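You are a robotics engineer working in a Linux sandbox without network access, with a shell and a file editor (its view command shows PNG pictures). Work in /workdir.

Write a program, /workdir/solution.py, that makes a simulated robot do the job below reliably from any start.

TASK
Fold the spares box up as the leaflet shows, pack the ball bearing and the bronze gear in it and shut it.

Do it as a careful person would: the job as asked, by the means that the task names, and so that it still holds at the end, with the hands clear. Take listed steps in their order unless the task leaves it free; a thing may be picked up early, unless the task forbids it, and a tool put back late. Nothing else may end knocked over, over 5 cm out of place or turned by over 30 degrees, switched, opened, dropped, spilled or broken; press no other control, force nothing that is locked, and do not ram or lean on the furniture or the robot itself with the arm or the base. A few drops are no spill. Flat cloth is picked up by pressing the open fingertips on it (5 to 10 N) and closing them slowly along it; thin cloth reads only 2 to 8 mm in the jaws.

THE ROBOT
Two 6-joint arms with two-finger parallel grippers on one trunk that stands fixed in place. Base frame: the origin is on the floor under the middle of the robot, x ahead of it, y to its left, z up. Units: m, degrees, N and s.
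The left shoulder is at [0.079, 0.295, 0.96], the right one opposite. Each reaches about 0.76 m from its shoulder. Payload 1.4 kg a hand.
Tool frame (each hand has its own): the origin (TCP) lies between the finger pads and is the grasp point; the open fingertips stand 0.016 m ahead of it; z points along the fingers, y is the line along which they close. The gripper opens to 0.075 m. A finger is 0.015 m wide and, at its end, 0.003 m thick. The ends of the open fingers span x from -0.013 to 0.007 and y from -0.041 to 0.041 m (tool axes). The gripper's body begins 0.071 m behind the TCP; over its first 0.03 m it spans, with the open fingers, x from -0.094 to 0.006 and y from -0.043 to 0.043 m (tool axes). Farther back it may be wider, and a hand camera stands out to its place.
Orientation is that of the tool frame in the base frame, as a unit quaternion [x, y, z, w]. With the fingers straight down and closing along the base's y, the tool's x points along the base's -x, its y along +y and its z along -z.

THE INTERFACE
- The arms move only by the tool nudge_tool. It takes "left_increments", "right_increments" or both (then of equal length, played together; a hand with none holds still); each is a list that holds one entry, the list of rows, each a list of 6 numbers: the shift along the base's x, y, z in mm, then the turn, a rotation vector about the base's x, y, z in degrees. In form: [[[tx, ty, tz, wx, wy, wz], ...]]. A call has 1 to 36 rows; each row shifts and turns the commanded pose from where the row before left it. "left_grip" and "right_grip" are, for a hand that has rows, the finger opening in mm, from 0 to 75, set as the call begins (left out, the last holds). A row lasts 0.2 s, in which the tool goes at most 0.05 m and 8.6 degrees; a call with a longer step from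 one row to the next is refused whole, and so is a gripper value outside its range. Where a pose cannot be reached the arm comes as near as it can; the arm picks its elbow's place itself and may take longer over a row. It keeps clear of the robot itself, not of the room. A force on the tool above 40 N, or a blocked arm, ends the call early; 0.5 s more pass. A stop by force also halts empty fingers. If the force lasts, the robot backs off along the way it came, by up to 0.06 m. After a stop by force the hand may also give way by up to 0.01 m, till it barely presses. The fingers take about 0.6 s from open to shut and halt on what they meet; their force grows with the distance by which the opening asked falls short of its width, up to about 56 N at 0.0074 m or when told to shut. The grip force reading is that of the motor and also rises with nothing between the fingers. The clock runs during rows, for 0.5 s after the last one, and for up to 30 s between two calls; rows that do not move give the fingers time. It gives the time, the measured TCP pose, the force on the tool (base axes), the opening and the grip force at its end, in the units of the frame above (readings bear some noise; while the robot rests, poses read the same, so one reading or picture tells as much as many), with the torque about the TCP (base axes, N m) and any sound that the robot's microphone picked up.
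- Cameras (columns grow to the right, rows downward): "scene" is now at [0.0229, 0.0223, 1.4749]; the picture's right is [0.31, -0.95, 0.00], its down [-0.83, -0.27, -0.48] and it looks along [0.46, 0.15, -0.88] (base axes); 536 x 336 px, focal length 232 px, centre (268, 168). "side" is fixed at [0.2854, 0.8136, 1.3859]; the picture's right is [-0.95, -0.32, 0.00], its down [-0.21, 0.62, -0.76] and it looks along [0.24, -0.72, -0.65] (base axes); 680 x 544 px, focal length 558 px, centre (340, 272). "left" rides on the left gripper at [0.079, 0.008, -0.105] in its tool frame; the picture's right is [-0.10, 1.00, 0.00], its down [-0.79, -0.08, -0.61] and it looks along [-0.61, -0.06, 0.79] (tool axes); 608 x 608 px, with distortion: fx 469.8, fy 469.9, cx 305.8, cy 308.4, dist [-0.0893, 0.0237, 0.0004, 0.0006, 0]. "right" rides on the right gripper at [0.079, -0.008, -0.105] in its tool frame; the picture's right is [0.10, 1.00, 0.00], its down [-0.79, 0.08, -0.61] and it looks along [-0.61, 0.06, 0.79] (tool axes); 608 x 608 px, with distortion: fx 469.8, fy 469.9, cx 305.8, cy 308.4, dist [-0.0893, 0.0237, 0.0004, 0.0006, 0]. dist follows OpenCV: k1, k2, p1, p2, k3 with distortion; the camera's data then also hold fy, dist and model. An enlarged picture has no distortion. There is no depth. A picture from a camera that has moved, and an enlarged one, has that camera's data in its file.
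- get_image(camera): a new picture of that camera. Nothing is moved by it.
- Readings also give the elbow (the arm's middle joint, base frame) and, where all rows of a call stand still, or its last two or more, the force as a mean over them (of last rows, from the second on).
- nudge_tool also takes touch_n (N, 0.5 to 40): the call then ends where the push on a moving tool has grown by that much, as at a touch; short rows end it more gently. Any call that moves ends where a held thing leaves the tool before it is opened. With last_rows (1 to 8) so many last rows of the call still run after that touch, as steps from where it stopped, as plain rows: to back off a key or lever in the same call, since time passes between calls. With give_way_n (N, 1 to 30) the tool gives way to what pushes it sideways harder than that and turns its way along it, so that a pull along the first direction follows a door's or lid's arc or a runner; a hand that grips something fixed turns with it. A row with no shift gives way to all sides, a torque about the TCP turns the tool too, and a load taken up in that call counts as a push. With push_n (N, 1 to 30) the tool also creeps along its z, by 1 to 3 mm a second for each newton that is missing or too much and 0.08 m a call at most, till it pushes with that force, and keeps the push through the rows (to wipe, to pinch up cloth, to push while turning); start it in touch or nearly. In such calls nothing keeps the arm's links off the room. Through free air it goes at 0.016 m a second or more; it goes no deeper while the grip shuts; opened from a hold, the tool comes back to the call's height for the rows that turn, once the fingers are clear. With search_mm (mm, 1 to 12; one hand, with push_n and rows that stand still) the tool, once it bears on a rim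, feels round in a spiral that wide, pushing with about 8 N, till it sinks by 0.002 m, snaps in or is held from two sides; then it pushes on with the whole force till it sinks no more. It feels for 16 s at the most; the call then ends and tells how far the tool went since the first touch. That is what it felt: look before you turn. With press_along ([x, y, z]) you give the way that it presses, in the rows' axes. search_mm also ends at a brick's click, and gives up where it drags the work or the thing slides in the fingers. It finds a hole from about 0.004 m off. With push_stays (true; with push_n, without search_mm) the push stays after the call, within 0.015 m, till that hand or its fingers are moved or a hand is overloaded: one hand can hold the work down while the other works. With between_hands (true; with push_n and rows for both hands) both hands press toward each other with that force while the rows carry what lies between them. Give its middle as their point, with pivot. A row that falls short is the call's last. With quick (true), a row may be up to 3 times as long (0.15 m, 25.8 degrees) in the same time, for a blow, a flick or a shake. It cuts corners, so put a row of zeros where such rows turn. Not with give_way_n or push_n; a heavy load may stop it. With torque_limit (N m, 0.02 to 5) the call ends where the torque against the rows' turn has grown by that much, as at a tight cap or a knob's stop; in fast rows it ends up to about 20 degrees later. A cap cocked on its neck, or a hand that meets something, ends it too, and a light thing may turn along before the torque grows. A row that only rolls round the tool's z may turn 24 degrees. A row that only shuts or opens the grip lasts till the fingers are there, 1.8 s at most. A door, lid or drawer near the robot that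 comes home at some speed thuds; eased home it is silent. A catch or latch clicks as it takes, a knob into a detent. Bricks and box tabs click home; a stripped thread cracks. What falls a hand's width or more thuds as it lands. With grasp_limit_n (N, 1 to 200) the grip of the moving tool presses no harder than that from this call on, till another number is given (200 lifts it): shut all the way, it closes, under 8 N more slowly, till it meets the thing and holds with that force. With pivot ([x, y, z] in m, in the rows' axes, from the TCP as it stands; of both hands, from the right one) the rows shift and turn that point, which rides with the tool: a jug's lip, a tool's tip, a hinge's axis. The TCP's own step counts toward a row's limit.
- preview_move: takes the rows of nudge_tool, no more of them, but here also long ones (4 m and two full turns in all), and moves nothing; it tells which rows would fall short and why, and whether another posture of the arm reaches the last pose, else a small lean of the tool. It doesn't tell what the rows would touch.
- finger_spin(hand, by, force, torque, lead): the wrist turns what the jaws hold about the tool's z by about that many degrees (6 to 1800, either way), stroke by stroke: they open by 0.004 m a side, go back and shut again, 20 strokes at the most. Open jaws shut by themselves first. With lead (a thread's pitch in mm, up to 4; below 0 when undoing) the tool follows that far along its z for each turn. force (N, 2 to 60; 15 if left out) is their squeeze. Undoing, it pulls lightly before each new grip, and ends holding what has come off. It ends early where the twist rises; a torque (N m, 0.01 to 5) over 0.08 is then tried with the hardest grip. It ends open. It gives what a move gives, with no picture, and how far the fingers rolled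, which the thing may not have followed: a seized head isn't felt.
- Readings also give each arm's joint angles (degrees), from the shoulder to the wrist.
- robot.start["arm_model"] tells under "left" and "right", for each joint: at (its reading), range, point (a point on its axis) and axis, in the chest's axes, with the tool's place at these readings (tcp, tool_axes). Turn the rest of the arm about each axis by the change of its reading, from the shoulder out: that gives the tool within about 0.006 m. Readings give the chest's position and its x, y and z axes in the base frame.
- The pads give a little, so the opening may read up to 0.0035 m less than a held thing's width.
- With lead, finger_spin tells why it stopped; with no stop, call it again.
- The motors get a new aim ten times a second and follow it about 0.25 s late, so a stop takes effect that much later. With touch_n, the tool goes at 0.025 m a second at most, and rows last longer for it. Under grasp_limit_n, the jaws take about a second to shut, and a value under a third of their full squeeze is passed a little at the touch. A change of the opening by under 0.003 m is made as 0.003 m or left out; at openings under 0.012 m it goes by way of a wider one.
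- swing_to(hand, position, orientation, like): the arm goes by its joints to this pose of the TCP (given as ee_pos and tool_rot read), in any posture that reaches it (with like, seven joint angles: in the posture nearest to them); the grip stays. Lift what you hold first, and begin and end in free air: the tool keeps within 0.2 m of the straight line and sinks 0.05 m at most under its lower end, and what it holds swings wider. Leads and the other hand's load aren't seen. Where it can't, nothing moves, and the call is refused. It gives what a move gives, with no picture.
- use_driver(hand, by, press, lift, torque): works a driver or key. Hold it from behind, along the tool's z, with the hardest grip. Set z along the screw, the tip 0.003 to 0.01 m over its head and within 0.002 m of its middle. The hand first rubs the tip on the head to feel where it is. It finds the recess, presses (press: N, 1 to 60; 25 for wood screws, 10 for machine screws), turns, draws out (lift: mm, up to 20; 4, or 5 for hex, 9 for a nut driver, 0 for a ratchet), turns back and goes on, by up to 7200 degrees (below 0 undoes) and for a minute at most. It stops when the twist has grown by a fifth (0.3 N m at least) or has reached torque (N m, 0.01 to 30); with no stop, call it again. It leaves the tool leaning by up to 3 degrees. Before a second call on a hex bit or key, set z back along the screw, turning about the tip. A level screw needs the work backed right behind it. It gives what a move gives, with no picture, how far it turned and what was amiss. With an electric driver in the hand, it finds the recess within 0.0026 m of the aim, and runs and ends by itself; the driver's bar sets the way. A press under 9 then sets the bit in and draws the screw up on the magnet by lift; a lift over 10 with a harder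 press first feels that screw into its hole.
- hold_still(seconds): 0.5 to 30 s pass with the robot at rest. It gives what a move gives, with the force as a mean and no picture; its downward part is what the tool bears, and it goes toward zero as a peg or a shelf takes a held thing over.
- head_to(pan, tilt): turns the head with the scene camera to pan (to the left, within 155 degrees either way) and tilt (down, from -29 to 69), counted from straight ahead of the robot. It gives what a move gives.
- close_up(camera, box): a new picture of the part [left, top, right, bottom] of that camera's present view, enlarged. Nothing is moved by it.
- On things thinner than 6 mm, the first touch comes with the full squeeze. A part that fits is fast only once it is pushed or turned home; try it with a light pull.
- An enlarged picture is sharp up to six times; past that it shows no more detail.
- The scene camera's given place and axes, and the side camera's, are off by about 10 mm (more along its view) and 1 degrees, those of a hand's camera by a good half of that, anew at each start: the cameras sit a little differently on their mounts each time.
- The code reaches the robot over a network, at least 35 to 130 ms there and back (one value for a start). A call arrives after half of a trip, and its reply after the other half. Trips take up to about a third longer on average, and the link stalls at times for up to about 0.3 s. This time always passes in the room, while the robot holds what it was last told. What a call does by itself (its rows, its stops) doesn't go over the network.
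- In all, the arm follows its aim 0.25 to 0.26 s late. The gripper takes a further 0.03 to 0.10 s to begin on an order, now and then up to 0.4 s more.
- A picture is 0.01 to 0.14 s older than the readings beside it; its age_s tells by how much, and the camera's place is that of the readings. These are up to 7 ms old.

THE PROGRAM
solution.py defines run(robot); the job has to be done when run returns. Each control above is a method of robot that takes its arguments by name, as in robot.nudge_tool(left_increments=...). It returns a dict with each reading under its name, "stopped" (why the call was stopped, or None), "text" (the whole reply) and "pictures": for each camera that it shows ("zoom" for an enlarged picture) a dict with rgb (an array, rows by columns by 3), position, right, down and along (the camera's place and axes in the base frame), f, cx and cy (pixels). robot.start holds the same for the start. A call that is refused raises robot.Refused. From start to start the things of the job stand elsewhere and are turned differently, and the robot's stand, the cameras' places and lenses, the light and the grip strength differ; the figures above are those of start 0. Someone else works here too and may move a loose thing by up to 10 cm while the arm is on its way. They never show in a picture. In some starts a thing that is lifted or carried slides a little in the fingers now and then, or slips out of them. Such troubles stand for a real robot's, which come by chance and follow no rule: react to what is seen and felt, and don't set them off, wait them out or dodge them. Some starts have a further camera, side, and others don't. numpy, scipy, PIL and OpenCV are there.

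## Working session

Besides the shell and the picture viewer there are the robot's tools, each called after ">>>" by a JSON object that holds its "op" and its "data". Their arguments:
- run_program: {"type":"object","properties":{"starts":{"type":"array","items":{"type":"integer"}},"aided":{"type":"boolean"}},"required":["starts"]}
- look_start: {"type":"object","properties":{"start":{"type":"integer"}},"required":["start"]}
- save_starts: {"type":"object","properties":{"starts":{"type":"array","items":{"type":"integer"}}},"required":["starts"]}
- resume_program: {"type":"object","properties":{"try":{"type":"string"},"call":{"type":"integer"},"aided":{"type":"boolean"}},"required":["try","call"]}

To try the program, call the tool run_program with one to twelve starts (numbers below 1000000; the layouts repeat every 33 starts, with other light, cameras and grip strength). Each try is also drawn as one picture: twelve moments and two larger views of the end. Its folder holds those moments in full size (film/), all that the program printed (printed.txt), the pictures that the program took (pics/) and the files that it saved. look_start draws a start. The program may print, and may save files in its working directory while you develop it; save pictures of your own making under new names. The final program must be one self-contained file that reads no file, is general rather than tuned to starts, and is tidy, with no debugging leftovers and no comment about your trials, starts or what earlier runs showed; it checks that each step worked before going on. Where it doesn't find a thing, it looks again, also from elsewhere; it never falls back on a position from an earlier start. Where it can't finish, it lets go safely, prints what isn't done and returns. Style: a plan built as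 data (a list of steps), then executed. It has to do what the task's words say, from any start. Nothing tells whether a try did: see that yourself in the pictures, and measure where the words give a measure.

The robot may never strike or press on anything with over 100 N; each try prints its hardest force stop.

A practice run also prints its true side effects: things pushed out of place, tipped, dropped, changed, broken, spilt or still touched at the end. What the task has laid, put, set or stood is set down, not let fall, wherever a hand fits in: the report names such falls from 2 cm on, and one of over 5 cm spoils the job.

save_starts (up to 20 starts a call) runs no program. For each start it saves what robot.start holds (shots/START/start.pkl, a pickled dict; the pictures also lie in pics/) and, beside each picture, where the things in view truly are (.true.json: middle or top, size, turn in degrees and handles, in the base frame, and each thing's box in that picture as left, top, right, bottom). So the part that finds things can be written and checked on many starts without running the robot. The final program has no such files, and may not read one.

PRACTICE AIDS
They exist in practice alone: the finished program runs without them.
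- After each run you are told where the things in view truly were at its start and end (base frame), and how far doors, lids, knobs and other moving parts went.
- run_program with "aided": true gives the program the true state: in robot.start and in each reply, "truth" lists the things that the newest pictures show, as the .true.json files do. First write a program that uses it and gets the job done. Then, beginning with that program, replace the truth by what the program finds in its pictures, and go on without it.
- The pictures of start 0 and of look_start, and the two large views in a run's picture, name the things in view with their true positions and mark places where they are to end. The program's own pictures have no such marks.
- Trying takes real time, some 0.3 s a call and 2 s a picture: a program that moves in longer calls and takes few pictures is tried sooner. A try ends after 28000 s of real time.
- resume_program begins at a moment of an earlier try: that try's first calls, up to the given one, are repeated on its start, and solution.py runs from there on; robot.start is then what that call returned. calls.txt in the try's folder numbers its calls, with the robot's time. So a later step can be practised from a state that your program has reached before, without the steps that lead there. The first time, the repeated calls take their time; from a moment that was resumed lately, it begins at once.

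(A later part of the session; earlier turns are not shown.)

```bash
cd /workdir; sed -n 341,670p dev/g_ops.py
```

```text
            thrust = moment / span(name) / np.tan(np.radians(np.clip(angle + 12 - overhang, 20, 90)))
            ways.append(pushing(box, name, name, np.interp(angle, (55, 95), (bite, 13)), s, R, moment, thrust[:, None])[0])
        ways = [backed(ways[0])] + ways[:-2] + [way[:2] for way in ways[-2:]] + [backed(ways[-1], 60, 3)]
        return self.ways(side, ways, 0, boxes[:1] + boxes + [self.box.folded({name: SPRING * top})], carried(name),
                         merit=np.minimum(np.minimum(start + 8 - overhang, 3 * (bite - 3)) / 12, 1.3 - leaning(R) / 80))

    def plan_fold(self, name, top):
        parent, crease, out, _ = PANELS[name]
        depth = 130 if "side" in name else 122
        along = vec(-out[1], out[0])
        spots = [crease + (self.middle(name) + s) * along - far * vec(*out) for s in (0, 25, -25) for far in (depth, depth - 14)]
        boxes = [self.box, self.box.folded({name: 90})]
        return self.pair(lambda side: self.holds(side, spots, boxes, 17), lambda side: self.folds(side, name, top))

    def fold(self, name, top, dwell, choice):
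        _, side, path, _, hold = choice
        rig = self.rig
        self.press(other(side), hold)
        self.enter(side, path[0], 0)
        rig.go(side, path[1], within=1.5)
        for way in path[2:-3]:
            rig.follow(side, [way], speed=30, most=4)
        p, R, load = path[-4]
        inward, force = self.box.folded({name: top}).panel(name)[1][:, 2], load
        for _ in range(5 * (dwell > 1)):
            behind = (p - rig.arms[side].pose()[0]) @ inward
            if behind > 1:
                force = force + push(min(0.3 * behind, 2) * inward)
                rig.follow(side, [(p, R, force)], most=5)
        rig.go(side, (p, R, 0.6 * force))
        rig.wait(dwell)
        rig.arms[side].trim = np.zeros(6)
        rig.go(side, *path[-3:])
        self.park(side)
        self.lift(other(side), hold)

    # ---- the ears and the front wall

    def ear_sweeps(self, side, name, top):
        """Ways to push an ear round with the shut fingers, so low down at first that its wall stays as it is."""
        wall, start = PANELS[name][0], self.box.angles[name]
        angles = [start - 14, *np.linspace(start + 16, top, 6), 0.8 * top, SPRING * top - 14]
        boxes = [self.box.folded({name: angle, wall: self.box.angles[wall] + 14 * min(cosd(angle), 0)}) for angle in angles]
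        ways, merit, length = [], [1.3 - leaning(HOLDS) / 100], extent(name)[0]
        above = [(55 * box.panel(wall)[1][:, 0]) for box in (boxes[0], boxes[-1])]
        for box, angle in zip(boxes, angles):
            origin, axes = box.panel(name)
            up = np.sign(axes[2, 1])
            r, h, n = np.moveaxis(FINGER_SKIN @ (inverse(HOLDS) @ axes).astype(np.float32), -1, 0)
            r, h = r + length - 11, h * up + 10
            lead = n - 2 * np.max([r - length, h - 43, 0.9 * (h - 33) + 0.45 * (r - length), 0 * r], 0)
            weight = np.exp(lead - lead.max(1, keepdims=True))
            r, h = [(part * weight).sum(1) / weight.sum(1) for part in (r, h)]
            p = origin + vecs(length - 11, -13 * up, -CARD / 2 - lead.max(1)) @ axes.T
            p += np.maximum(8 - p[:, 2:] - lowest_corner(HOLDS)[:, 2:], 0) * up * axes[:, 1]
            ways.append((p, HOLDS, push(85 / r[:, None] * axes[:, 2] * (0 < len(ways) < 7))))
            merit += [(r - 22) / 10, (0.85 - h / r * cosd(max(angle, 0))) / 0.3]
        return self.ways(side, [(ways[0][0] + above[0], HOLDS)] + ways + [(ways[-1][0] + above[1], HOLDS)], 0,
                         [self.box] * 2 + boxes[1:] + [self.box.folded({name: SPRING * top})], [name] + carried("front wall"),
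                         merit=np.min(merit, 0))

    def plan_ear(self, name):
        spots = [(x, -np.sign(PANELS[name][1][1]) * far) for x in (0, 40, -40) for far in (40, 100)]
        return self.pair(lambda side: self.holds(side, spots, [self.box]), lambda side: self.ear_sweeps(side, name, 145))

    def fold_ear(self, choice):
        _, side, path, _, hold = choice
        rig = self.rig
        self.press(other(side), hold)
        self.enter(side, path[0], 0)
        rig.settle(side, within=2.5)
        rig.go(side, path[1], within=2)
        for way in path[2:-3]:
            rig.follow(side, [way], most=3)
        rig.wait(15)
        rig.arms[side].trim = np.zeros(6)
        rig.go(side, *path[-3:])
        self.park(side)
        self.lift(other(side), hold)

    def front_hands(self):
        """Places along the front crease, and hands that close across it, by how far they lean outward."""
        s, heading, slant = grid((0, 10, -10), (90, -90), np.arange(-12, 13, 6))
        axes = self.box.crease("front wall")[1]
        return (s, lambda lean: axes @ rot(vecs(0, lean, 0)) @ rot(vecs(slant, 0, 0)) @ rot_z(heading) @ down(0),
                1.25 - np.abs(slant) / 40 - np.abs(s) / 100)

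    def front_box(self, wall, top, inner):
        return self.box.folded({"front wall": wall, "wall top": top, "inner wall": inner})

    def roll_stages(self):
        """The stages of ROLL that are still ahead."""
        wall, top, inner = [self.box.angles[name] for name in carried("front wall")]
        return [(angles[0], max(angles[1], top + min(angles[1], 14)), max(angles[2], inner + 1.4 * min(angles[2], 14)), *rest)
                for angles, *rest in ROLL if angles[0] > wall + 6]

    def front_rolls(self, side):
        """Ways to push the front wall up, turn the inner wall over the ears and shut the jaws on both."""
        s, hand, merit = self.front_hands()
        origin, axes = self.box.crease("front wall")
        stages = self.roll_stages()
        boxes = [self.box]
        overlap = min(14, self.box.at("inner wall", 0, -170, 0)[2] - 2)
        ways = [(pushing(self.box, "inner wall", "front wall", overlap, s, hand(22))[0][0] + 7 * axes[:, 0], hand(22))]
        for *angles, overlap, gap, lean, force in stages:
            boxes.append(self.front_box(*angles))
            way = pushing(boxes[-1], "inner wall", "front wall", overlap, s, hand(lean), gap=gap)[0]
            ways.append((*way[:2], push(force[0] * axes[:, 0] + force[1] * EZ)))
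        boxes.append(self.front_box(90, 90, 90))
        ways.append((origin + vecs(-3.3, s, 13) @ axes.T, hand(0), push(-3 * axes[:, 0] - 2 * EZ)))
        gaps = [0, 0] + [stage[4] for stage in stages] + [10, 34]
        return self.ways(side, [backed(ways[0])] + ways + [backed(ways[-1])], gaps, boxes[:1] + boxes + boxes[-1:],
                         carried("front wall") + FRONT_EARS, merit=merit)

    def plan_roll(self):
        spots = [(x, y) for x in (0, 30, -30) for y in (30, 50)]
        return self.pair(lambda side: self.holds(side, spots, [self.box], lean=20), self.front_rolls)

    def roll(self, choice):
        _, side, path, _, hold = choice
        rig, arm, (p, R, _) = self.rig, self.rig.arms[side], path[1]
        self.press(other(side), hold)
        self.enter(side, path[0], 0)
        rig.go(side, (p + 5 * EZ, R), within=2)
        rig.go(side, path[1], within=1.5)
        rig.go(side, (p - 10 * self.box.crease("front wall")[1][:, 0], R, push(-2 * self.box.crease("front wall")[1][:, 0])), speed=20)
        for way, gap in zip(path[2:-1], [stage[4] for stage in self.roll_stages()] + [14]):
            with suppress(Slipped):
                rig.follow(side, [way], grip=gap, most=3 if gap else 1, speed=40)
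        rig.grip(side, 0, grasp_limit_n=200)
        arm.trim = np.zeros(6)
        rig.grip(side, 30)
        rig.go(side, arm.pose())
        rig.go(side, path[-1])
        self.park(side)
        self.lift(other(side), hold)

    def plan_seat(self, x):
        return self.alone(lambda side: self.holds(side, [(x, -71.5)], [self.box], 20, 49.5, carried("front wall") + FRONT_EARS))

    def seat(self, choice):
        self.press(choice.side, choice.path)
        self.rig.wait(2)
        self.lift(choice.side, choice.path)

    # ---- the lid

    def lid_lifts(self, side, top):
        """Ways to raise the back wall by the lid's flap. The flap is bent back a little, which keeps the lid straight."""
        r, s, flip, slant = grid((17,), (0, 22, -22), (1, -1), np.arange(-32, 33, 8))
        flap, start = self.box.angles["lid flap"], self.box.angles["back wall"]
        walls = [*np.linspace(start, top, 5), 0.7 * top, 0.45 * top]
        bends = [0, 7, 14, 20, 24, 12, 0]
        boxes = [self.box.folded({"back wall": wall, "lid": self.box.angles["lid"] + bend / 5, "lid flap": flap - bend})
                 for wall, bend in zip(walls, bends)]
        ways = [(*clamping(box, "lid flap", r, s, slant, flip), push(min(bend / 10, 1.5) * box.panel("lid")[1][:, 2]))
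                for box, bend in zip(boxes, bends)]
        return self.ways(side, [backed(ways[0])] + ways + [backed(ways[-1], 60, 0)], [40] + [3] * len(boxes) + [30],
                         boxes[:1] + boxes + boxes[-1:], ["lid flap"], merit=1.25 - np.abs(s) / 200 - np.abs(slant) / 120)

    def plan_lift(self):
        """The higher the lid can be taken, the better."""
        def lifted(top):
            choice = self.pair(lambda side: self.holds(side, spots, [self.box]), lambda side: self.lid_lifts(side, top))
            return choice._replace(score=min(choice.score, (top - 44) / 30))

        spots = [(x, y) for x in (0, 30, -30) for y in (-10, -30, -45)]
        return best_of(map(lifted, (74, 66)), 0.73)

    def lift_lid(self, choice):
        _, side, path, _, hold = choice
        rig = self.rig
        self.press(other(side), hold)
        self.enter(side, path[0], 40)
        rig.go(side, path[1], within=1.5)
        rig.grip(side, 0, grasp_limit_n=200)
        for way in path[2:-3]:
            rig.go(side, way, speed=70)
        rig.wait(12)
        rig.go(side, *path[-3:-1], speed=90)
        rig.grip(side, 30)
        rig.go(side, path[-1])
        self.park(side)
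        self.lift(other(side), hold)

    def lid_stages(self):
        """The stages of SHUTTING that are still ahead."""
        return [stage for stage in SHUTTING if stage[0] > min(self.box.angles["back wall"] + 8, 89)]

    def lid_sweeps(self, side):
        """Ways to push the back wall upright and the lid over with the shut fingers, and then to stand them behind the box."""
        s, twist, slant, apart, low, high = grid((0, 25, -25), np.arange(-180, 180, 15), (-24, -12, 0, 12, 24), (11, 22, 35), (34, 44), (56, 68, 80))
        wall, lid = self.box.angles["back wall"], self.box.angles["lid"]
        first = wall, lid, np.interp(wall + lid, (30, 70), (122, 60))
        stages = [(wall, max(lid, min(first[1] + 10, 64)), r) for wall, lid, r in self.lid_stages()]
        axes = self.box.crease("back wall")[1]
        hand = rot(vecs(slant, 0, 0)) @ rot_z(twist) @ down(0)
        ways, boxes, merit = [], [], [1.3 - np.abs(s) / 150 - np.abs(slant) / 120]
        for k, (wall, lid, r) in enumerate([first] + stages):
            boxes.append(self.box.folded({"back wall": wall, "lid": lid}))
            R = axes @ rot(vecs(0, 90 - np.clip(wall + lid - apart, low + max(45 - wall - lid, 0), high), 0)) @ hand
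            p, contact, reach = touching(boxes[-1], "lid", r, s, R)
            inward = boxes[-1].panel("lid")[1][:, 2]
            force = 230 / (reach + 45 * (lid < 20)) * (k > 0)
            ways.append((p - 12 * inward * (k == 0), R, push(force[:, None] * inward, contact)))
            merit.append((25 + 99 * (wall + lid < 60) + r - reach) / 15)
        post = touching(boxes[-1], "back wall", 0, s, R)[0]
        post -= (post[:, 2:] + lowest_corner(R)[:, 2:]) * EZ + axes[:, 0]
        ways += [(p - 12 * inward, R), (post + 14 * axes[:, 0] + 68 * EZ, R), (post + 9 * axes[:, 0] + 3 * EZ, R),
                 (post, R, push(-14 * EZ, lowest_corner(R)))]
        return self.ways(side, [backed(ways[0], 190 - first[2], 0)] + ways + [(post + 25 * axes[:, 0] + 70 * EZ, R)], 0,
                         boxes[:1] + boxes + boxes[-1:] * 5, carried("back wall") + BACK_EARS, merit=np.min(merit, 0))

    def tucks(self, side):
        """Ways to stand the open jaws against the front wall, and then to hold the lid down with the inner finger
        while the outer one pushes the flap in."""
        s, twist, slant, lean = grid((0, 18, -18), (80, 90, 100, -80, -90, -100), np.arange(-24, 25, 8), (12, 16, 20))
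        axes = self.box.crease("front wall")[1]
        R = axes @ rot(vecs(0, lean, 0)) @ rot(vecs(slant, 0, 0)) @ rot_z(twist) @ down(0)
        across = R[..., 1] * np.sign(R[..., 1] @ axes[:, 0])[:, None] * (TUCK_GAP + 1)
        inner = lowest_corner(R) - across / 2
        ways = [(self.box.at("base", 0, y, z) + np.outer(s, axes[:, 1]) - inner, R) for y, z in ((-90, 33), (-82, 33), (-112, 50), (-108, 138))]
        boxes = [self.box.folded({"back wall": 90.5, "lid": lid}) for lid in (45, 64, 64, 64)]
        rest = self.box.angles["lid flap"]
        for lid, flap, rise, downward, inward in ((64, 0, 20, 0, 0), (67, 0, 0, 1, 0), (67, 86, 0, 1, 2), (67, 108, 0, 1, 4.5),
                                                  (80, 107, 0, 3, 4.5), (80, 0, 3, 0, 0), (90, 0, 0, 6, 0)):
            boxes.append(self.box.folded({"back wall": 90.5, "lid": lid, "lid flap": max(flap, rest, 90 * (lid > 70))}))
            origin, frame = boxes[-1].panel("lid")
            r = span("lid") + 1.5 - across @ frame[:, 0] + (across @ frame[:, 2] - 1.5) * cosd(flap) / sind(flap) if flap else 128
            ways.append((origin + vecs(r, -s, -CARD / 2 - rise) @ frame.T - inner, R,
                         push(downward * frame[:, 2], inner) + push(-inward * frame[:, 0], inner + across)))
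        return self.ways(side, [backed(ways[0])] + ways + [backed(ways[-1])], TUCK_GAP, [self.box] + boxes + boxes[-1:],
                         carried("front wall") + FRONT_EARS + ["lid", "lid flap"],
                         merit=1.3 - np.abs(s) / 100 - np.abs(slant) / 80 - np.abs(cosd(twist)) - np.abs(lean - 16) / 80)

    def plan_shut(self):
        return self.pair(self.tucks, self.lid_sweeps)

    def shut(self, choice):
        _, side, path, _, tuck = choice
        rig, helper, arm = self.rig, other(side), self.rig.arms[other(side)]
        *sweep, off, above, behind, post, away = path
        over, landed, half, tucked, lowered, loosed, home, clear = tuck[5:]
        self.enter(helper, tuck[0], TUCK_GAP)
        rig.go(helper, tuck[1], within=2)
        rig.go(helper, tuck[2], speed=20)
        self.enter(side, sweep[0], 0)
        rig.go(side, sweep[1], within=2.5)
        for way in sweep[2:] + sweep[-1:]:
            rig.follow(side, [way], most=2, speed=60)
        rig.arms[side].trim /= 3
        rig.go(side, sweep[-1])
        rig.go(helper, *tuck[3:5], over, within=1.5)
        rig.follow(helper, [landed] * 2, most=2, speed=30)
        rig.arms[side].trim = np.zeros(6)
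        rig.go(side, off, above, behind, within=1.5)
        rig.go(side, (post[0] + 2 * EZ, post[1]), post, speed=15)
        rig.follow(helper, [half], most=4, speed=30)
        for most in (4, 6, 8):
            rig.follow(helper, [tucked] * 3 + [lowered] * 3, most=most, speed=30)
            if arm.pose()[0][2] < lowered[0][2] + 7:
                break
            arm.trim = np.zeros(6)
        else:
            raise Failed("the lid's flap does not go in")
        arm.trim = np.zeros(6)
        rig.follow(helper, [loosed] * 2, most=2, speed=30)
        rig.follow(helper, [home] * 2, most=3, speed=30)
        rig.go(side, post[:2], behind, away)
        self.park(side)
        rig.wait(25)
        arm.trim = np.zeros(6)
        rig.go(helper, home[:2], (home[0] + 8 * EZ, home[1]), clear, speed=60)
        self.park(helper)

    # ---- moving the loose things

    def takes(self, side, name, routes):
        """Ways to grip a thing from above, carry it level along one of these routes of its foot, and set it down."""
        width, routes = THINGS[name][0], np.array(routes)
        heading, lean, route, turn = grid(np.arange(-180, 180, 15), np.arange(-40, 41, 10), range(len(routes)), np.arange(-60, 61, 30))
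        first, count = rot_z(heading) @ rot(vecs(0, lean, 0)) @ down(0), routes.shape[1]
        ways = []
        for k, share in enumerate(np.clip(np.linspace(-0.4, 1.4, count), 0, 1)):
            R = rot_z(share * turn) @ first
            ways.append((routes[route.astype(int), k] - (R @ PAD) * [1, 1, 0] + (3.2 - lowest_corner(R)[:, 2:]) * EZ, R))
        others = {other: place for other, place in self.things.items() if other != name}
        obstacles = np.concatenate([self.box.raised_points(PANELS), [[0, 0, 0]]] + [place + thing_points(other) for other, place in others.items()])
        rooms = vec(*(passing(obstacles, feet, width) for feet in routes))
        ways = [(ways[0][0] + 60 * EZ, first)] + ways + [(ways[-1][0] + 60 * EZ, R)]
        return self.ways(side, ways, [75, 75] + [width] * (count - 2) + [width + 9] * 2, [self.box] * len(ways), [name], keep=1,
                         merit=np.minimum(1.3 - np.abs(lean) / 70 - np.abs(turn) / 300 - route / 30, rooms[route.astype(int)] / 3))

    def plan_take(self, name, routes):
        return self.alone(lambda side: self.takes(side, name, routes)) if routes else Choice()

    def take(self, name, sees, choice):
        """Move a thing. sees gives its place from a picture and a rectangle to search."""
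        rig, side, arm = self.rig, choice.side, self.rig.arms[choice.side]
        hover, (p, R, _), raised, *carry, (end, level, _), away = choice.path
        width, place, weight = THINGS[name][0], self.things[name], push(3 * EZ)
        self.enter(side, hover, 75)
        rig.settle(side, within=2.5)
        found = sees(rig.hand_view(side), place - 45, place + 45)
        if found is None or norm(found - place) > 22:
            raise Failed(f"the {name} is not where it was")
        p = p + found - place
        rig.go(side, (p + 24 * EZ, R), within=2)
        rig.go(side, (p, R), within=1.5)
        rig.grip(side, 0, rows=6, grasp_limit_n=200)
        if abs(arm.gap - width) > 8:
            raise Failed(f"the jaws have missed the {name}")
        try:
            rig.go(side, (raised[0] + found - place, raised[1], weight), within=3)
            for way in carry:
                rig.go(side, (*way[:2], weight), speed=110)
            rig.settle(side, within=2)
            rig.go(side, (end + 8 * EZ, level, weight), within=2)
        except Slipped:
            raise
        except Failed:
            (*end, _), level = arm.pose()
            end = vec(*end, p[2])
        rig.go(side, (end, level, weight), (end, level, push(-3 * EZ)), speed=20)
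        rig.grip(side, width + 9)
        rig.go(side, (end + 20 * EZ, level), (end + away[0] - choice.path[-2][0], level))
        self.park(side)
```

```bash
cd /workdir; cat dev/h_job.py
```

```text
# ---------------------------------------------------------------- looking, and placing the work

# Poses from which a hand's camera sights the flat blank: shift along x and y, height, heading, lean along x and y.
SIGHTS = ((0, 0, 110, 20, -10, -10), (-20, 40, 70, 60, -10, -15), (10, -70, 80, -10, -15, 0), (-60, 0, 60, 90, 0, -15),
          (30, 0, 60, 90, -20, -20), (-40, -30, 60, -30, 0, 0), (-40, 0, 50, 30, 0, -10), (20, 30, 60, 10, -25, 10))
LATCHED = {"front wall": 89, "wall top": 92, "inner wall": 86} | dict.fromkeys(SIDES + FRONT_EARS, 89)
THINGS_ZONE = vec(200, -520, 0), vec(700, 60, 20)
# Where the box is best worked on: which point of its long axis, at which x, and pairs of its skew and that point's y.
Station = namedtuple("Station", "anchor x skews")
TRAY = Station(0, 400, ((25, 35), (-25, -35)))
LID = Station(193, 400, ((32, 40), (-32, -40)))
SHUT = Station(0, 415, ((-10, -40),))


class Bench(Hands):
    """Keeps track of the box and the things by sight, and brings the box to where the hands can work on it."""

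    def __init__(self, rig):
        super().__init__(rig)
        self.tints, self.station, self.agreement = None, None, 0

    def survey(self, pan):
        """Find the flat blank, the things and the free table, and correct the head camera by the blank's known shape."""
        rig, flat = self.rig, Box((0, 0), 0)
        self.park(poses=AWAY)
        rig.turn_head(pan)
        self.tints = np.nanpercentile(Overhead(rig.scene, (330, -350), (600, 400), 4).tint, (25, 94))
        self.box = self.searched(rig.scene, flat, range(0, 360, 6))
        if self.locate_head():
            self.find_things()
            self.table = Table(rig.scene, self.tints, self.box, self.things.values())
        self.park()

    def searched(self, view, box, yaws):
        return Likeness(Overhead(view, (130, -450), (850, 650), 4), self.tints, box).placed(box, yaws)

    def close_view(self, *boxes):
        corners = np.concatenate([corners_of(box) for box in boxes])
        view = self.rig.scene_view(corners.min(0) - [25, 35, 0], corners.max(0) + [0, 35, 0])
        shadow = view.p + (corners - view.p) * view.p[2] / (view.p[2] - corners[:, 2:])
        return view, shadow.min(0) - 35, shadow.max(0) + 35

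    def outline(self):
        points, ways = outline_points()
        return self.box.centre + points @ rot_z(self.box.yaw).T, ways @ rot_z(self.box.yaw).T

    def locate_head(self):
        """Take the head camera's height and tilt from the flat blank; its place over the table and its heading stay."""
        scene, (view, low, high) = self.rig.scene, self.close_view(self.box)
        self.box = Likeness(Overhead(view, low, high), self.tints, self.box).refined(self.box, [], (2, 1))
        if locate_camera(view, *self.outline(), (self.box.centre - view.p) @ view.R, (12, 8, 4, 3, 3, 3)) is None:
            return False
        turn = -rotvec(view.R @ scene.R.T)[2]
        box = Box(scene.p + rot_z(turn) @ (self.box.centre - view.p), self.box.yaw + turn)
        scene.p, scene.R = view.p, view.R = vec(*scene.p[:2], view.p[2]), rot_z(turn) @ view.R
        likeness = Likeness(Overhead(view, low, high), self.tints, box)
        self.box = likeness.refined(box, [], (1, 0.5, 0.5))
        return likeness.agreement(self.box) > 0.35

    def look(self, expected):
        """See where the box is and how it is folded, after a move that was to leave it as expected."""
        old, touched = self.box, [name for name in PANELS if expected.angles[name] != self.box.angles[name]]
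        starts = [Box(expected.centre, expected.yaw, old.toward(expected, share).angles) for share in (1, 0.5, 0)[:1 + 2 * bool(touched)]]
        for _ in range(3):
            view, low, high = self.close_view(*starts)
            coarse, fine = [Overhead(view, low, high, step) for step in (2, 1)]
            tints = np.nanpercentile(fine.tint, (25, 94))
            self.box, likeness = self.fitted(coarse, fine, tints, starts, touched)
            self.agreement = likeness.agreement(self.box)
            if self.agreement > 0.52:
                return
            whole = self.rig.scene_view()
            starts = [self.searched(whole, start, old.yaw + np.arange(-90, 91, 6)) for start in starts]
        raise Failed("the box cannot be made out")

    def fitted(self, coarse, fine, tints, starts, touched):
        def loose(box):
            return [name for name in PANELS if (name in touched or box.angles[name]) and not (latched and name in LATCHED)]

        fits = []
        for start in starts:
            likeness, latched = Likeness(coarse, tints, start, self.things.values()), start.angles["front wall"] > 80
            box = max(start, likeness.placed(start, start.yaw + np.arange(-9, 10, 3)), key=likeness.score)
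            for names in (touched, loose(box)):
                box = likeness.scanned(likeness.refined(box, [], (1, 0.5)), [name for name in loose(box) if name in names])
            box = likeness.refined(box, loose(box), (2, 1))
            fits.append((likeness.score(box) - 30 * len(fits), box, start))
        _, box, start = max(fits, key=lambda fit: fit[0])
        latched = box.angles["front wall"] > 80
        likeness, box = Likeness(fine, tints, start, self.things.values()), box.folded(LATCHED if latched else {})
        box = likeness.scanned(likeness.refined(box, loose(box), (1, 1, 0.5)), loose(box))
        return likeness.refined(box, loose(box), (1, 0.5, 0.5)), likeness

    def sees(self, name, view, low, high):
        return find_thing(view, name, np.nanpercentile(Overhead(view, low - 90, high + 90, 4).tint, (35, 94)), low, high)

    def find_things(self):
        """Look for both things where they were, round the box and all over the table, with the hands in two postures."""
        missing = list(THINGS)
        for poses in (AWAY, PARKED):
            self.park(poses=poses)
            zones = [(self.box.centre - [130, 130, 0], self.box.centre + [130, 130, 20])] * (self.table is not None and self.latched())
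            for low, high in [THINGS_ZONE, *zones, (vec(200, -60, 0), vec(700, 380, 20))]:
                view = self.rig.scene_view(low, high)
                for name in list(missing):
                    if (place := find_thing(view, name, self.tints, low, high)) is not None:
                        self.things[name] = place + CARD * EZ * self.inside(place, 70)
                        missing.remove(name)
                if not missing:
                    return self.park()
        self.park()
        raise Failed("the " + " and the ".join(missing) + " cannot be seen")

    def inside(self, place, within):
        return np.abs(rot_z(-self.box.yaw) @ (place - self.box.centre) - 3 * EY)[:2].max() < within

    def calibrate(self, poses):
        """Learn where the hands truly are from their cameras' pictures of the flat blank."""
        box, counts = self.box, {side: len(arm.sightings) for side, arm in self.rig.arms.items()}
        for (side, arm), way in zip(self.rig.arms.items(), (-1, 1)):
            axis = np.array([box.at("base", 0, y, 0) for y in range(-100, 201, 20)])
            anchor, views = axis[norm(axis - vec(420, -20 * way, 0)).argmin()], []
            for x, y, z, heading, *lean in poses:
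                R = down(way * heading, vec(lean[0], way * lean[1], 0))
                places = anchor + vec(x, way * y, z) + np.outer((0, 40, 80, 120), unit((arm.points[0] - anchor) * [1, 1, 0]))
                ways = self.ways(side, [(places, R)] * 3, 75, [box] * 3, (), merit=vec(1, 0.8, 0.6, 0.4))
                if len(ways.score) and ways.score[0] > 0.2:
                    self.enter(side, ways.path(0)[0], 75)
                    self.rig.settle(side)
                    views.append(self.rig.hand_view(side))
                    self.rig.sight(side, views[-1], *self.outline())
                    if len(views) >= 3 and arm.tips_seen is None:
                        self.rig.sight_fingertips(side, views)
                    arm.calibrate()
                    arm.goal = None
            self.park(side)
        self.look(box)
        if norm(corners_of(self.box) - corners_of(box)).max() > 3:
            for side, arm in self.rig.arms.items():
                del arm.sightings[counts[side]:]
                arm.calibrate()

    def calibrated(self, count):
        return all(len(arm.sightings) >= count and arm.tips_seen for arm in self.rig.arms.values())

    def clearance(self, box):
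        points = box.points()
        return min([self.table.room(points).min()] + [norm((points - place)[:, :2]).min() - 30
                                                      for place in self.things.values() if not self.inside(place, 70)])

    def places(self, station):
        """Free places for the box, the likeliest first, and none too like an earlier one."""
        way = np.sign(cosd(self.box.yaw))
        x, y, skew = grid(range(340, 541, 15), range(-105, 106, 35), np.arange(-75, 76, 12.5))
        yaw = 90 + way * (skew - 90)
        centres = vecs(x, way * y, 0) - station.anchor * rot_z(yaw)[..., 1]
        cost = (np.abs(x - station.x) / 30 + np.min([np.abs(skew - a) / 15 + np.abs(y - b) / 70 for a, b in station.skews], 0)
                + norm(centres - self.box.centre) / 400 + np.abs(wrap(yaw - self.box.yaw)) / 90)
        cost[centres[:, 0] < self.table.front + 72] = np.inf
        while np.isfinite(cost[k := cost.argmin()]):
            box = Box(centres[k], yaw[k], self.box.angles)
            cost[k] = np.inf
            if self.clearance(box) > 14:
                cost += 2 * ((np.abs(x - x[k]) < 20) & (np.abs(y - y[k]) < 40) & (np.abs(skew - skew[k]) < 15))
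                yield box

    def best_place(self, station, plan):
        """The place for the box at which a job rates best, with that rating."""
        here, best = self.box, (-9, self.box)
        try:
            for self.box in list(islice(self.places(station), 24)):
                best = max(best, (plan().score, self.box), key=lambda pair: pair[0])
                if best[0] > 0.85:
                    break
        finally:
            self.box = here
        return best

    def shift(self, target):
        """Slide the box to another place, in several goes if need be."""
        for _ in range(5):
            if norm(target.centre - self.box.centre) < 12 and abs(wrap(target.yaw - self.box.yaw)) < 5:
                return
            least = min(self.clearance(self.box), 12) - 3
            for shares in ((1, 1), (1, 0.5), (0.5, 0.5), (1, 0), (0.5, 0), (0, 1), (0, 0.5)):
                goal = self.box.toward(Box(target.centre, target.yaw, self.box.angles), *shares)
                if (norm(corners_of(goal) - corners_of(self.box)).max() > 10
                        and all(self.clearance(self.box.toward(goal, share)) > least for share in np.linspace(0.2, 1, 5))
                        and (choice := self.plan_slide(goal)).score > 0.3):
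                    break
            else:
                return
            packed = any(self.inside(place, 70) for place in self.things.values())
            self.attempt(self.slide, choice)
            self.look(goal)
            if packed:
                self.find_things()

    def attempt(self, act, *arguments):
        try:
            act(*arguments)
        except Failed as trouble:
            print("Trouble:", trouble)
            self.withdraw()

    def prepared(self, plan, station):
        """The way to do a job, after bringing the box to a better place for it if that is needed."""
        for _ in range(3):
            fresh, self.station = station is not self.station, station
            choice = Choice() if fresh else plan()
            if choice.score > 0.65:
                return choice
            score, target = self.best_place(station, plan)
            if score < choice.score + 0.15:
                return choice
            self.shift(target)
        return plan()

    def aside_routes(self, name):
        """Ways for a thing to the free table at the right, low over the flat blank."""
        start, others = self.things[name], [place for other, place in self.things.items() if other != name]
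        places = vecs(*grid(np.arange(max(self.table.front + 50, 290), 560, 20), (-430, -410, -390)), 0)
        free = [place for place in places[np.argsort(norm(places - vec(340, -450, 0)))]
                if self.table.room(place[None])[0] > 55 and all(norm(place - other) > 85 for other in others)]
        return [[start, start + 26 * EZ, (start + place) / 2 + 26 * EZ, place + 26 * EZ, place] for place in free[:7:3]]

    def packing_routes(self, name):
        """Ways for a thing into the box: low over the table, straight or along the lid, and up only to pass the wall."""
        start, box = self.things[name], self.box
        others = [place for other, place in self.things.items() if other != name]
        places = [box.at("base", x, y, CARD) for y in (2, 24, -20) for x in (30, -30)]
        near = box.centre + unit((start - box.centre) * [1, 1, 0]) * min(150, norm(start - box.centre))
        lanes = [((start + near) / 2, near)] + [(box.at("base", x, 290, 0), box.at("base", x, 40, 0)) for x in (128, -128)
                                                if (start - box.centre) @ rot_z(box.yaw)[:, 1] > 120]
        low = 60 if norm(start - box.centre) < 150 else 26
        return [[start, start + low * EZ, far + low * EZ, near + low * EZ, near + 60 * EZ, place + 57 * EZ, place]
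                for place in [place for place in places if all(norm(place - other) > 56.5 for other in others)][:2]
                for far, near in lanes if min(far[0], near[0]) > min(self.table.front + 15, start[0] - 1)]


# ---------------------------------------------------------------- the plan

# A move is planned, and then done with that plan; it is to leave some creases at these angles.
Move = namedtuple("Move", "plan act angles station", defaults=(None, None))
# A step is tried till it is done. move gives the next move from the moves so far; first are steps to see to before each.
Step = namedtuple("Step", "title done move tries needed first", defaults=(True, ()))


def build_plan(bench):
    def angle(name):
        return bench.box.angles[name]

    def unplanned(act):
        return Move(lambda: Choice(1), lambda _: act())

    def pinch(name, station):
        angles = {name: angle(name) + 8} | ({"wall top": 1, "front wall": 1} if name == "inner wall" else {})
        return Move(partial(bench.plan_pinch, name), partial(bench.pinch, name), angles, station)

    def fold(name, top, dwell, rest, station):
        angles = {panel: -8 for panel in carried(name) if dwell > 1}
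        return Move(partial(bench.plan_fold, name, top), partial(bench.fold, name, top, dwell), angles | {name: rest}, station)

    def fold_up(name, top, dwell, rest, least, station):
        """Pinch a flat panel till a finger fits under its edge, then fold it so far over that it springs back to rest."""
        def move(past):
            strokes = [move.act.func == bench.pinch for move in past]
            missed = bool(past) and not strokes[-1] and angle(name) < 28
            if missed or (angle(name) < 28 and bench.box.edge_height(name) < max(11.5 - 0.8 * sum(strokes), 8.5)):
                return pinch(name, station)
            return fold(name, top + 5 * (bool(past) and angle(name) > least - 14), dwell, rest, station)

        return Step(f"fold the {name}", lambda: angle(name) >= least, move, 10)

    def carry(name, routes, station):
        def act(choice):
            bench.attempt(bench.take, name, partial(bench.sees, name), choice)
            bench.find_things()

        return lambda past: Move(lambda: bench.plan_take(name, routes(name)), act, {}, station)

    def both_sides():
        return min((bench.plan_pinch(name) for name in SIDES), key=lambda choice: choice.score)

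    def recalibrate(_):
        bench.locate_head()
        bench.calibrate(SIGHTS[1:])

    def lid_jobs():
        lifted = bench.plan_lift()
        if lifted.score < 0.6:
            return lifted
        box, bench.box = bench.box, bench.box.folded({"back wall": 34})
        score, bench.box = bench.plan_shut().score, box
        return lifted._replace(score=min(lifted.score, max(score, 0.3)))

    ears = [Step(f"turn in the {name}", lambda name=name: angle(name) >= 78,
                 lambda past, name=name: Move(partial(bench.plan_ear, name), bench.fold_ear, {name: 90, PANELS[name][0]: 81}, TRAY), 4)
            for name in FRONT_EARS + BACK_EARS]
    upright = [Step(f"set the {name} upright", lambda name=name: angle(name) >= 85,
                    lambda past, name=name: fold(name, 97, 1, 89, TRAY), 2, False) for name in SIDES]
    inner = Step("bend the inner wall", lambda: bench.box.edge_height("inner wall") > 9, lambda past: pinch("inner wall", TRAY), 8)
    lift = Step("raise the back wall", lambda: angle("back wall") + angle("lid") / 2 >= 26,
                lambda past: Move(lid_jobs, bench.lift_lid, {"back wall": 34, "lid": 2}, SHUT), 4)
    shut = {"back wall": 89, "lid": 92, "lid flap": 86} | dict.fromkeys(BACK_EARS + WINGS, 90)
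    return [
        Step("find the box and the parts", lambda: bench.table is not None,
             lambda past: unplanned(lambda: bench.survey((0, 20, -15)[len(past)])), 3),
        Step("sight the blank with both hands", lambda: bench.calibrated(2),
             lambda past: unplanned(lambda: bench.calibrate(SIGHTS[3 * len(past) % 6:][:3])), 3),
        *[Step(f"put the {name} aside", lambda name=name: bench.things[name][1] < -375, carry(name, bench.aside_routes, None), 4)
          for name in THINGS],
        Step("sight the blank in the middle", lambda: bench.station is TRAY and bench.calibrated(7),
             lambda past: Move(both_sides, recalibrate, None, TRAY), 3),
        *[fold_up(name, 147, 25, 88, 85, TRAY) for name in SIDES],
        inner,
        *ears,
        Step("roll the front wall over the ears", bench.latched,
             lambda past: Move(bench.plan_roll, bench.roll, LATCHED, TRAY), 5, first=[*ears[:2], *upright, inner]),
        Step("press the tabs home", lambda: bench.rig.clicks >= 2,
             lambda past: Move(partial(bench.plan_seat, (0, 42, -42)[len(past)]), bench.seat, {}, TRAY), 3, False),
        *[fold_up(name, 160, 22, 95, 86, LID) for name in WINGS],
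        fold_up("lid flap", 110, 1, 60, 48, LID),
        lift,
        *[Step(f"pack the {name}", lambda name=name: bench.inside(bench.things[name], 41), carry(name, bench.packing_routes, SHUT), 5)
          for name in THINGS],
        Step("shut the lid", lambda: angle("back wall") > 80 and angle("back wall") + angle("lid") > 173 and angle("lid flap") > 50,
             lambda past: Move(bench.plan_shut, bench.shut, shut, SHUT), 4),
    ]


def execute(bench, step):
    """Try a step till it is seen to be done. Tells whether it is."""
    past = []
    while not step.done() and len(past) < step.tries:
        for earlier in step.first:
            execute(bench, earlier)
        move = step.move(past)
        past.append(move)
        choice = bench.prepared(move.plan, move.station) if move.station else move.plan()
        if choice.score > 0:
            bench.attempt(move.act, choice)
            if move.angles is not None:
                bench.look(bench.box.folded(move.angles))
        else:
            print("Trouble: no way was found to", step.title)
            break
    return step.done()


def run(robot):
    bench = Bench(Rig(robot))
    plan = build_plan(bench)
    try:
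        while plan and (execute(bench, plan[0]) or not plan[0].needed):
            del plan[0]
    except (Failed, robot.Refused) as trouble:
        print("Trouble:", trouble)
        with suppress(Failed, robot.Refused):
            bench.withdraw()
    print("Not done: " + "; ".join(step.title for step in plan) if plan else "The box is folded, packed and shut.")
```

```bash
cd /workdir; cat dev/x_dbg.py off.py L L2 M; cat dev/h14.py; cat /tmp/v4.py
```

```text
import pickle, copy, os, time
T0=time.time()
np.set_printoptions(precision=1, suppress=True, linewidth=200)
LOG=open('log.txt','w')
def log(*a): print(*a,file=LOG,flush=True)
LOC={'spares box':(0,0),'spares box lid':(0,193.2),'spares box inner wall':(0,-150.8),'spares box front wall':(0,-99.1),'spares box back wall':(0,99.2),'spares box lid flap':(0,282.5),'spares box left side':(-99.2,0),'spares box right side':(99.2,0),'spares box wall top':(0,-125.1),'spares box left back ear':(-99,98.7),'spares box right back ear':(99,98.7),'spares box left front ear':(-99,-101.7),'spares box right front ear':(99,-101.7),'spares box left lid wing':(-89,196.2),'spares box right lid wing':(89,196.2)}
def truth_flat(truth):
    T={t['name']:t for t in truth}
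    A=np.array([complex(*LOC[k]) for k in LOC if k in T]); B=np.array([complex(*T[k]['centre'][:2]) for k in LOC if k in T])*1000
    yaw=np.angle(((B-B.mean())*np.conj(A-A.mean())).sum()); c=B.mean()-A.mean()*np.exp(1j*yaw)
    return vec(c.real,c.imag,0),np.degrees(yaw)
SHORT={'right side':'RS','left side':'LS','right back ear':'RBE','left back ear':'LBE','right front ear':'RFE','left front ear':'LFE','front wall':'FW','wall top':'TOP','inner wall':'IW','back wall':'BW','lid':'LID','lid flap':'FLAP','right lid wing':'RW','left lid wing':'LW'}
class Spy:
    """wraps robot: counts calls, keeps truth"""
    def __init__(s,robot,n=0): s.r=robot; s.start=robot.start; s.n=n; s.T={}; s.take(robot.start)
    def take(s,r):
        s.fresh=set()
        for t in r.get('truth') or []: s.T[t['name']]=t; s.fresh.add(t['name'])
        if 'clock' in r: s.clock=r['clock']
        for l in r['text'].split('\n'):
            if any(w in l.lower() for w in('sound','heard','click','thud','microph')): log('   ##',l)
    def __getattr__(s,name):
        def f(**kw):
            r=getattr(s.r,name)(**kw); s.n+=1; s.take(r)
            if r.get('stopped'): log('   ## STOPPED',r['stopped'])
            return r
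        return f
    def state(s):
        o=[]
        b=s.T.get('spares box')
        if b: o.append('box %s %s%s%s'%(to_world(b['centre']).round().astype(int).tolist(),b['yaw'],' tilt %s'%b['tilt'] if b['tilt'] else '','' if 'spares box' in s.fresh else '?'))
        for k,v in SHORT.items():
            t=s.T.get('spares box '+k)
            if t and abs(t['now'])>0.5: o.append('%s %.0f%s'%(v,t['now'],'' if 'spares box '+k in s.fresh else '?'))
        return ' '.join(o)
def say(rig,tag,*sides,frame=None):
    o=[]
    for h in sides:
        a=rig.arms[h]; p,R=a.pose(); e=p-a.goal[0] if a.goal else p*0
        if frame is not None: p=frame[1].T@(p-frame[0]); e=frame[1].T@e
        o.append('%s p%s e%s F%s g%.1f'%(h[0].upper(),p,e,a.force,a.gap))
    log('%3d %5.1f'%(rig.robot.n,rig.robot.clock),tag,*o,rig.robot.state())
def shot(rig,name,P=None,half=150,cam='side'):
    if P is None: p=rig.robot.get_image(camera=cam)['pictures'][cam]
    else:
        v=rig.side if cam=='side' else rig.scene
        u,w=v.project(P); H,W=v.rgb.shape[:2]; hw=half*v.f[0]/((P-v.p)@v.R[:,2]); hh=hw*H/W
        u=np.clip(u,hw,W-hw); w=np.clip(w,hh,H-hh)
        p=rig.robot.close_up(camera=cam,box=[int(u-hw),int(w-hh),int(u+hw),int(w+hh)])['pictures']['zoom']
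    cv2.imwrite(name+'.png',np.asarray(p['rgb'])[:,:,::-1]); return p
def save(obj,rig,name):
    r=rig.robot; rig.robot=None
    def strip(o): return o
    import io
    class P(pickle.Pickler):
        def reducer_override(s,o):
            if type(o).__name__ in CLASSES and not isinstance(o,type): return (list,(),None,iter(['@',type(o).__name__,o.__dict__]))
            return NotImplemented
    with open(name+'.pkl','wb') as f: P(f).dump((obj,r.n,r.T))
    rig.robot=r; log('== saved',name,'at call',r.n)
CLASSES=('Arm','View','Rig','Box','Job')
def load(path,robot):
    obj,n,T=pickle.load(open(path,'rb')); memo={}
    def fix(o):
        if isinstance(o,list) and len(o)==3 and isinstance(o[0],str) and o[0]=='@':
            if id(o) not in memo:
                c=globals()[o[1]]; x=c.__new__(c); memo[id(o)]=x; x.__dict__.update(fix(o[2]))
            return memo[id(o)]
        if isinstance(o,dict): return {k:fix(v) for k,v in o.items()}
        if isinstance(o,list): return [fix(v) for v in o]
        if isinstance(o,tuple): return tuple(fix(v) for v in o)
        return o
    spy=Spy(robot,n); spy.T={**T,**spy.T}
    return fix(obj),spy
def truth_box(spy,old=None):
    """Box from the newest truth"""
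    T=spy.T; ang={k:T['spares box '+k]['now'] for k in PANELS if 'spares box '+k in T}
    b=Box((0,0),0,ang); A=[];B=[]
    for k in PANELS:
        n='spares box'+('' if k=='base' else ' '+k)
        if n in spy.fresh:
            x,y=LOC[n]; p=b.at(k,x,y,1.5); A.append(complex(*p[:2])); B.append(complex(*T[n]['centre'][:2])*1000)
    A=np.array(A);B=np.array(B)
    if len(A)<4: return old
    yaw=np.angle(((B-B.mean())*np.conj(A-A.mean())).sum()); c=B.mean()-A.mean()*np.exp(1j*yaw)
    return Box((c.real,c.imag),np.degrees(yaw),ang)
class Lab:
    def __init__(s,robot,path):
        s.rig,s.robot=load('/workdir/runs/'+path+'.pkl',robot); s.rig.robot=s.robot; s.k=0
        for a in s.rig.arms.values():
            if a.goal and len(a.goal[2])==3: a.goal=(*a.goal[:2],push(a.goal[2]))
            a.spins=cross(np.eye(3), a.axes[:, None])
            if not hasattr(a,'exact'): a.exact=True
            if not hasattr(a,'trim'): a.trim=np.zeros(6)
            if not hasattr(a,'give'): a.give=np.zeros(6)
            if a.tips_seen: a.tips_seen[0].rgb=a.tips_seen[0].smooth=None
        s.box=getattr(s.rig,'box',None) or Box(s.rig.c,s.rig.yaw)
    def B(s,*p): return s.box.at('base',*p)
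    def D(s,*p): return rot_z(s.box.yaw)@vec(*p)
    def look(s,tag,*h,cam='side',at=(0,0,30),half=190,update=False):
        if cam in('side','scene'): shot(s.rig,'h%02d'%s.k,s.B(*at),half,cam)
        else: cv2.imwrite('h%02d.png'%s.k,np.asarray(s.robot.get_image(camera=cam)['pictures'][cam]['rgb'])[:,:,::-1])
        if cam not in('side','scene'): s.robot.get_image(camera='side')
        say(s.rig,'h%02d '%s.k+tag,*h,frame=(s.box.centre,rot_z(s.box.yaw))); s.k+=1
        if update: s.box=truth_box(s.robot,s.box)
    def save(s,name): s.rig.box=s.box; save(s.rig,s.rig,name)
    def resync(s,n):
        """use an older pickle at a later call: put the commands at known places"""
        s.robot.n=n; r=s.robot.hold_still(seconds=0.5); s.rig.note(r)
        for h,a in s.rig.arms.items():
            p=np.array(r[h+'_ee_pos'])+[0,0,0.005]; r2=s.robot.swing_to(hand=h,position=p.tolist(),orientation=list(r[h+'_tool_rot'])); s.rig.note(r2)
            R=Rotation.from_quat(r[h+'_tool_rot']).as_matrix()
            a.command=a.invert(a.chain,to_world(p)+R@TIP,R)[0]; a.wanted=a.q.copy(); a.offset=a.command-a.q; a.goal=None
        s.robot.get_image(camera='side'); s.box=truth_box(s.robot,s.box)
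def tipforce(arm):
    """force at the tips from joint deflection, assuming a point contact"""
    p,R,axes,points=arm.chain(arm.q); J=cross(axes,p-points); w=1/(STIFFNESS*arm.friction(arm.q))
    return np.linalg.lstsq(J*w[:,None],(arm.command-arm.q-arm.sag)*STIFFNESS*w,rcond=None)[0]
def desc(path):
    p,R=path[len(path)//2][:2]; z=-R[:,2]
    return 'hd%4.0f lean%3.0f az%4.0f'%(np.degrees(np.arctan2(-R[1,0],-R[0,0])),leaning(R),np.degrees(np.arctan2(z[1],z[0])))
def lab(robot,path):
    L=Lab(robot,path); H=Hands(L.rig,L.box); H.spy=L.look
    def see(tag):
        pic=shot(L.rig,'s%04d'%L.robot.n,L.B(0,60,20),270,'scene'); f=set(L.robot.fresh); n=L.robot.n-1
        for cam in ('side','left','right'):
            if sum('spares box '+k in f for k in SHORT)<14 and (cam=='side' or len(f)<8) and cam in L.robot.start.get('pictures',{cam:0})|{'side':0,'left':0,'right':0}: L.robot.get_image(camera=cam); f|=L.robot.fresh
        L.robot.fresh=f; L.box=H.box=truth_box(L.robot,L.box); log(L.robot.n,'%.0f'%L.robot.clock,'w%.0f'%(time.time()-T0),tag,L.robot.state())
        pickle.dump(({k:v for k,v in pic.items() if k!='rgb'},L.box.centre,L.box.yaw,L.box.angles,L.robot.T),open('s%04d.pkl'%n,'wb'))
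        for n in THINGS:
            t=L.robot.T[n]; H.things[n]=to_world(t['centre'])-THINGS[n][1]/2*EZ
    H.see=see
    return L,H,see
DEBUG=0
def why(H,side,path,gaps,boxes,touched):
    """per-stage marks of one path"""
    arm=H.rig.arms[side]; gaps=np.broadcast_to(gaps,len(path))
    for k,((p,R,l),gap,box) in enumerate(zip(path,gaps,boxes)):
        q=arm.solve(p[None],R[None]); P,RR,ax,pts=arm.true_chain(q); balls=arm.balls(P,RR,ax,pts); f=finger_points(gap)
        o=['q',q[0].round(),'table %.0f(%d)'%((balls[0,:,2]-RADII).min(),(balls[0,:,2]-RADII).argmin()),'room %.0f(%d)'%((H.room(balls)[0]-RADII).min(),(H.room(balls)[0]-RADII).argmin()),'fin %.0f'%(P[:,2]+(RR[:,2]@f[f[:,2]<-20].T).min(1))[0]]
        for points in H.obstacles(box,touched if 0<k<len(path)-1 else ()):
            if len(points):
                a,b=hand_distances(P,RR,gap,points); r=cKDTree(points).query(balls[0,10:])[0]-RADII[10:]
                o.append('| f%.0f b%.0f r%.0f(%d)'%(a[0],b[0],r.min(),r.argmin()+10))
        print('  ',k,*o)
def explain(H,fn,n=1):
    old=H.ways
    def ways(side,w,gaps,boxes,touched,**o):
        r=old(side,w,gaps,boxes,touched,**o); print(side,len(r.score),r.score[:3],r.marks[:1]*1.0)
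        if not len(r.score):
            P,R,l=stacked(w); m=np.broadcast_to(o.get('merit',1),len(P)); arm=H.rig.arms[side]; mg=arm.margin(arm.solve(P,R)).min(1)
            i=np.argmax(np.minimum(m,(mg-4)/14)); print('merit',m[i],m.max(),'margin',mg[i],desc(list(zip(P[i],R[i],l[i])))); why(H,side,list(zip(P[i],R[i],l[i])),gaps,boxes,touched)
        for i in range(min(n,len(r.score))): print(desc(r.path(i))); why(H,side,r.path(i),gaps,boxes,touched)
        return r
    H.ways=ways
    try: return fn()
    finally: del H.ways
"""offline: load a saved rig for IK checks"""
import sys,os
os.chdir('/tmp')
src=''.join(open('/workdir/'+f).read() for f in open('/workdir/env.sh').read().split('"')[1].split())
exec(src)
class Dummy:
    start={'text':''}
def rig_of(path):
    return load('/workdir/runs/'+path+'.pkl',Dummy())[0]
def desc(path):
    p,R,_=path[len(path)//2]; z=-R[:,2]
    return 'hd%4.0f lean%3.0f az%4.0f'%(np.degrees(np.arctan2(-R[1,0],-R[0,0])),leaning(R),np.degrees(np.arctan2(z[1],z[0])))
#!/bin/bash
d=$(ls -d /workdir/runs/* | tail -${2:-1} | head -1); echo $d; cat $d/log.txt | tail -${1:-60} | cut -c1-260
#!/bin/bash
# latest log without the tray's angles
d=${1:-$(ls -d /workdir/runs/* | tail -1)}; [ -d "$d" ] || d=/workdir/runs/$1
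cut -c1-400 $d/log.txt | sed -E 's/RS [0-9]+\?? LS [0-9]+\?? RBE [0-9]+\?? LBE [0-9]+\?? RFE [0-9]+\?? LFE [0-9]+\?? FW [0-9]+\?? TOP [0-9]+\?? IW [0-9]+\??//'
#!/bin/bash
# M cols scale idx... : montage of hNN pictures of the latest run
d=$(ls -d /workdir/runs/* | tail -1); c=$1; s=$2; shift 2; python3 /workdir/mont.py /tmp/m.png $c $s $(for i in "$@"; do printf "$d/h%02d.png " $i; done)
DEBUG=1
def steps(L,H,see,plan):
    import traceback
    quiet=lambda *a,**k: None
    for tag,fn,loud,done in plan:
        H.spy=L.look if loud else quiet
        for k in range(2):
            try: fn()
            except Exception as e:
                log('FAILED',traceback.format_exc()[-300:]); L.look('f','left','right'); H.withdraw()
            see(tag)
            if done is None or done(): break
        else: return
        if tag[0]=='*': L.save(tag[1:]); L.look('p')
def run(robot):
    log('wall',time.strftime('%X'))
    L,H,see=lab(robot,'079_start6/packed')
    H.withdraw(); see('start'); A=lambda n: H.box.angles[n]
    steps(L,H,see,[
      ('*packed',lambda: H.move_thing('bronze gear',[H.box.at('base',-30,2,3)]),0,None),
      ('*shut',H.shut,1,lambda: A('lid')>80)])
    L.robot.hold_still(seconds=30); see('end')
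    log('wall',time.strftime('%X'))
import os; os.environ['OMP_NUM_THREADS']='1'; os.environ['OPENBLAS_NUM_THREADS']='1'
exec(open('/workdir/off.py').read())
cv2.setNumThreads(1)
P0,W0=outline_points(); ims=[]
for s in (0,2,3,5,8,9,13,19):
    d=pickle.load(open(f'/workdir/runs/082_start{s}/data.pkl','rb')); c,yaw,T=d['truth']
    v=View(d['scene']); t=time.time()
    tints=np.nanpercentile(Overhead(v,(330,-350),(600,400),4).tint,(25,94)); flat=Box((0,0),0)
    b=Likeness(Overhead(v,(130,-450),(850,650),4),tints,flat).placed(flat,range(0,360,6))
    z=View(d['blank']); cs=corners_of(b); lk=Likeness(Overhead(z,cs.min(0)-30,cs.max(0)+30),tints,flat)
    b2=lk.refined(b,[],(2,1)); t2=time.time()-t
    Rb=rot_z(b2.yaw); p0,R0=z.p.copy(),z.R.copy()
    cov=locate_camera(z,b2.centre+P0@Rb.T,W0@Rb.T,(b2.centre-z.p)@z.R,(12,8,4,3,3,3))
    turn=-rotvec(z.R@R0.T)[2]; b3=Box(p0+rot_z(turn)@(b2.centre-z.p),b2.yaw+turn); z.R=rot_z(turn)@z.R; z.p=vec(*p0[:2],z.p[2])
    lk=Likeness(Overhead(z,cs.min(0)-50,cs.max(0)+50),tints,flat); b4=lk.refined(b3,[],(1,0.5,0.5))
    o=[s,'err',(b4.centre-c)[:2],'%.1f'%wrap(b4.yaw-yaw),'refit',(b4.centre-b3.centre)[:2],'agree %.2f'%lk.agreement(b4)]; th=[]
    for n in THINGS:
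        tr=to_world(T[n]['centre'])*[1,1,0]; tr=b4.centre+rot_z(b4.yaw-yaw)@(tr-c)
        w=View(d['right']); w.p,w.R=z.p,z.R; p=find_thing(w,n,tints,vec(200,-520),vec(750,250))
        o+=[n[-4:],None if p is None else (p-tr)[:2]]; th.append(tr)
    v.p,v.R=z.p,z.R; t=time.time(); tb=Table(v,tints,b4,th); print(*o,'front',tb.front,'%.1f s'%(time.time()-t))
    top=Overhead(v,(170,-700),(900,700),4); im=np.nan_to_num(top.rgb).astype(np.uint8)[:,:,::-1].copy()
    for zz,col in((0,(0,0,255)),(120,(0,255,0))):
        r=tb.room(top.places+zz*EZ); im[(r>0)&(r<6)]=col
    im[:,int((tb.front-170)/4)]=(255,0,255); ims.append(im[::-1,::-1].transpose(1,0,2))
cv2.imwrite('/tmp/m.png',np.vstack([np.hstack(ims[i:i+3]+[ims[0]*0]*(i==6)) for i in(0,3,6)]))
```

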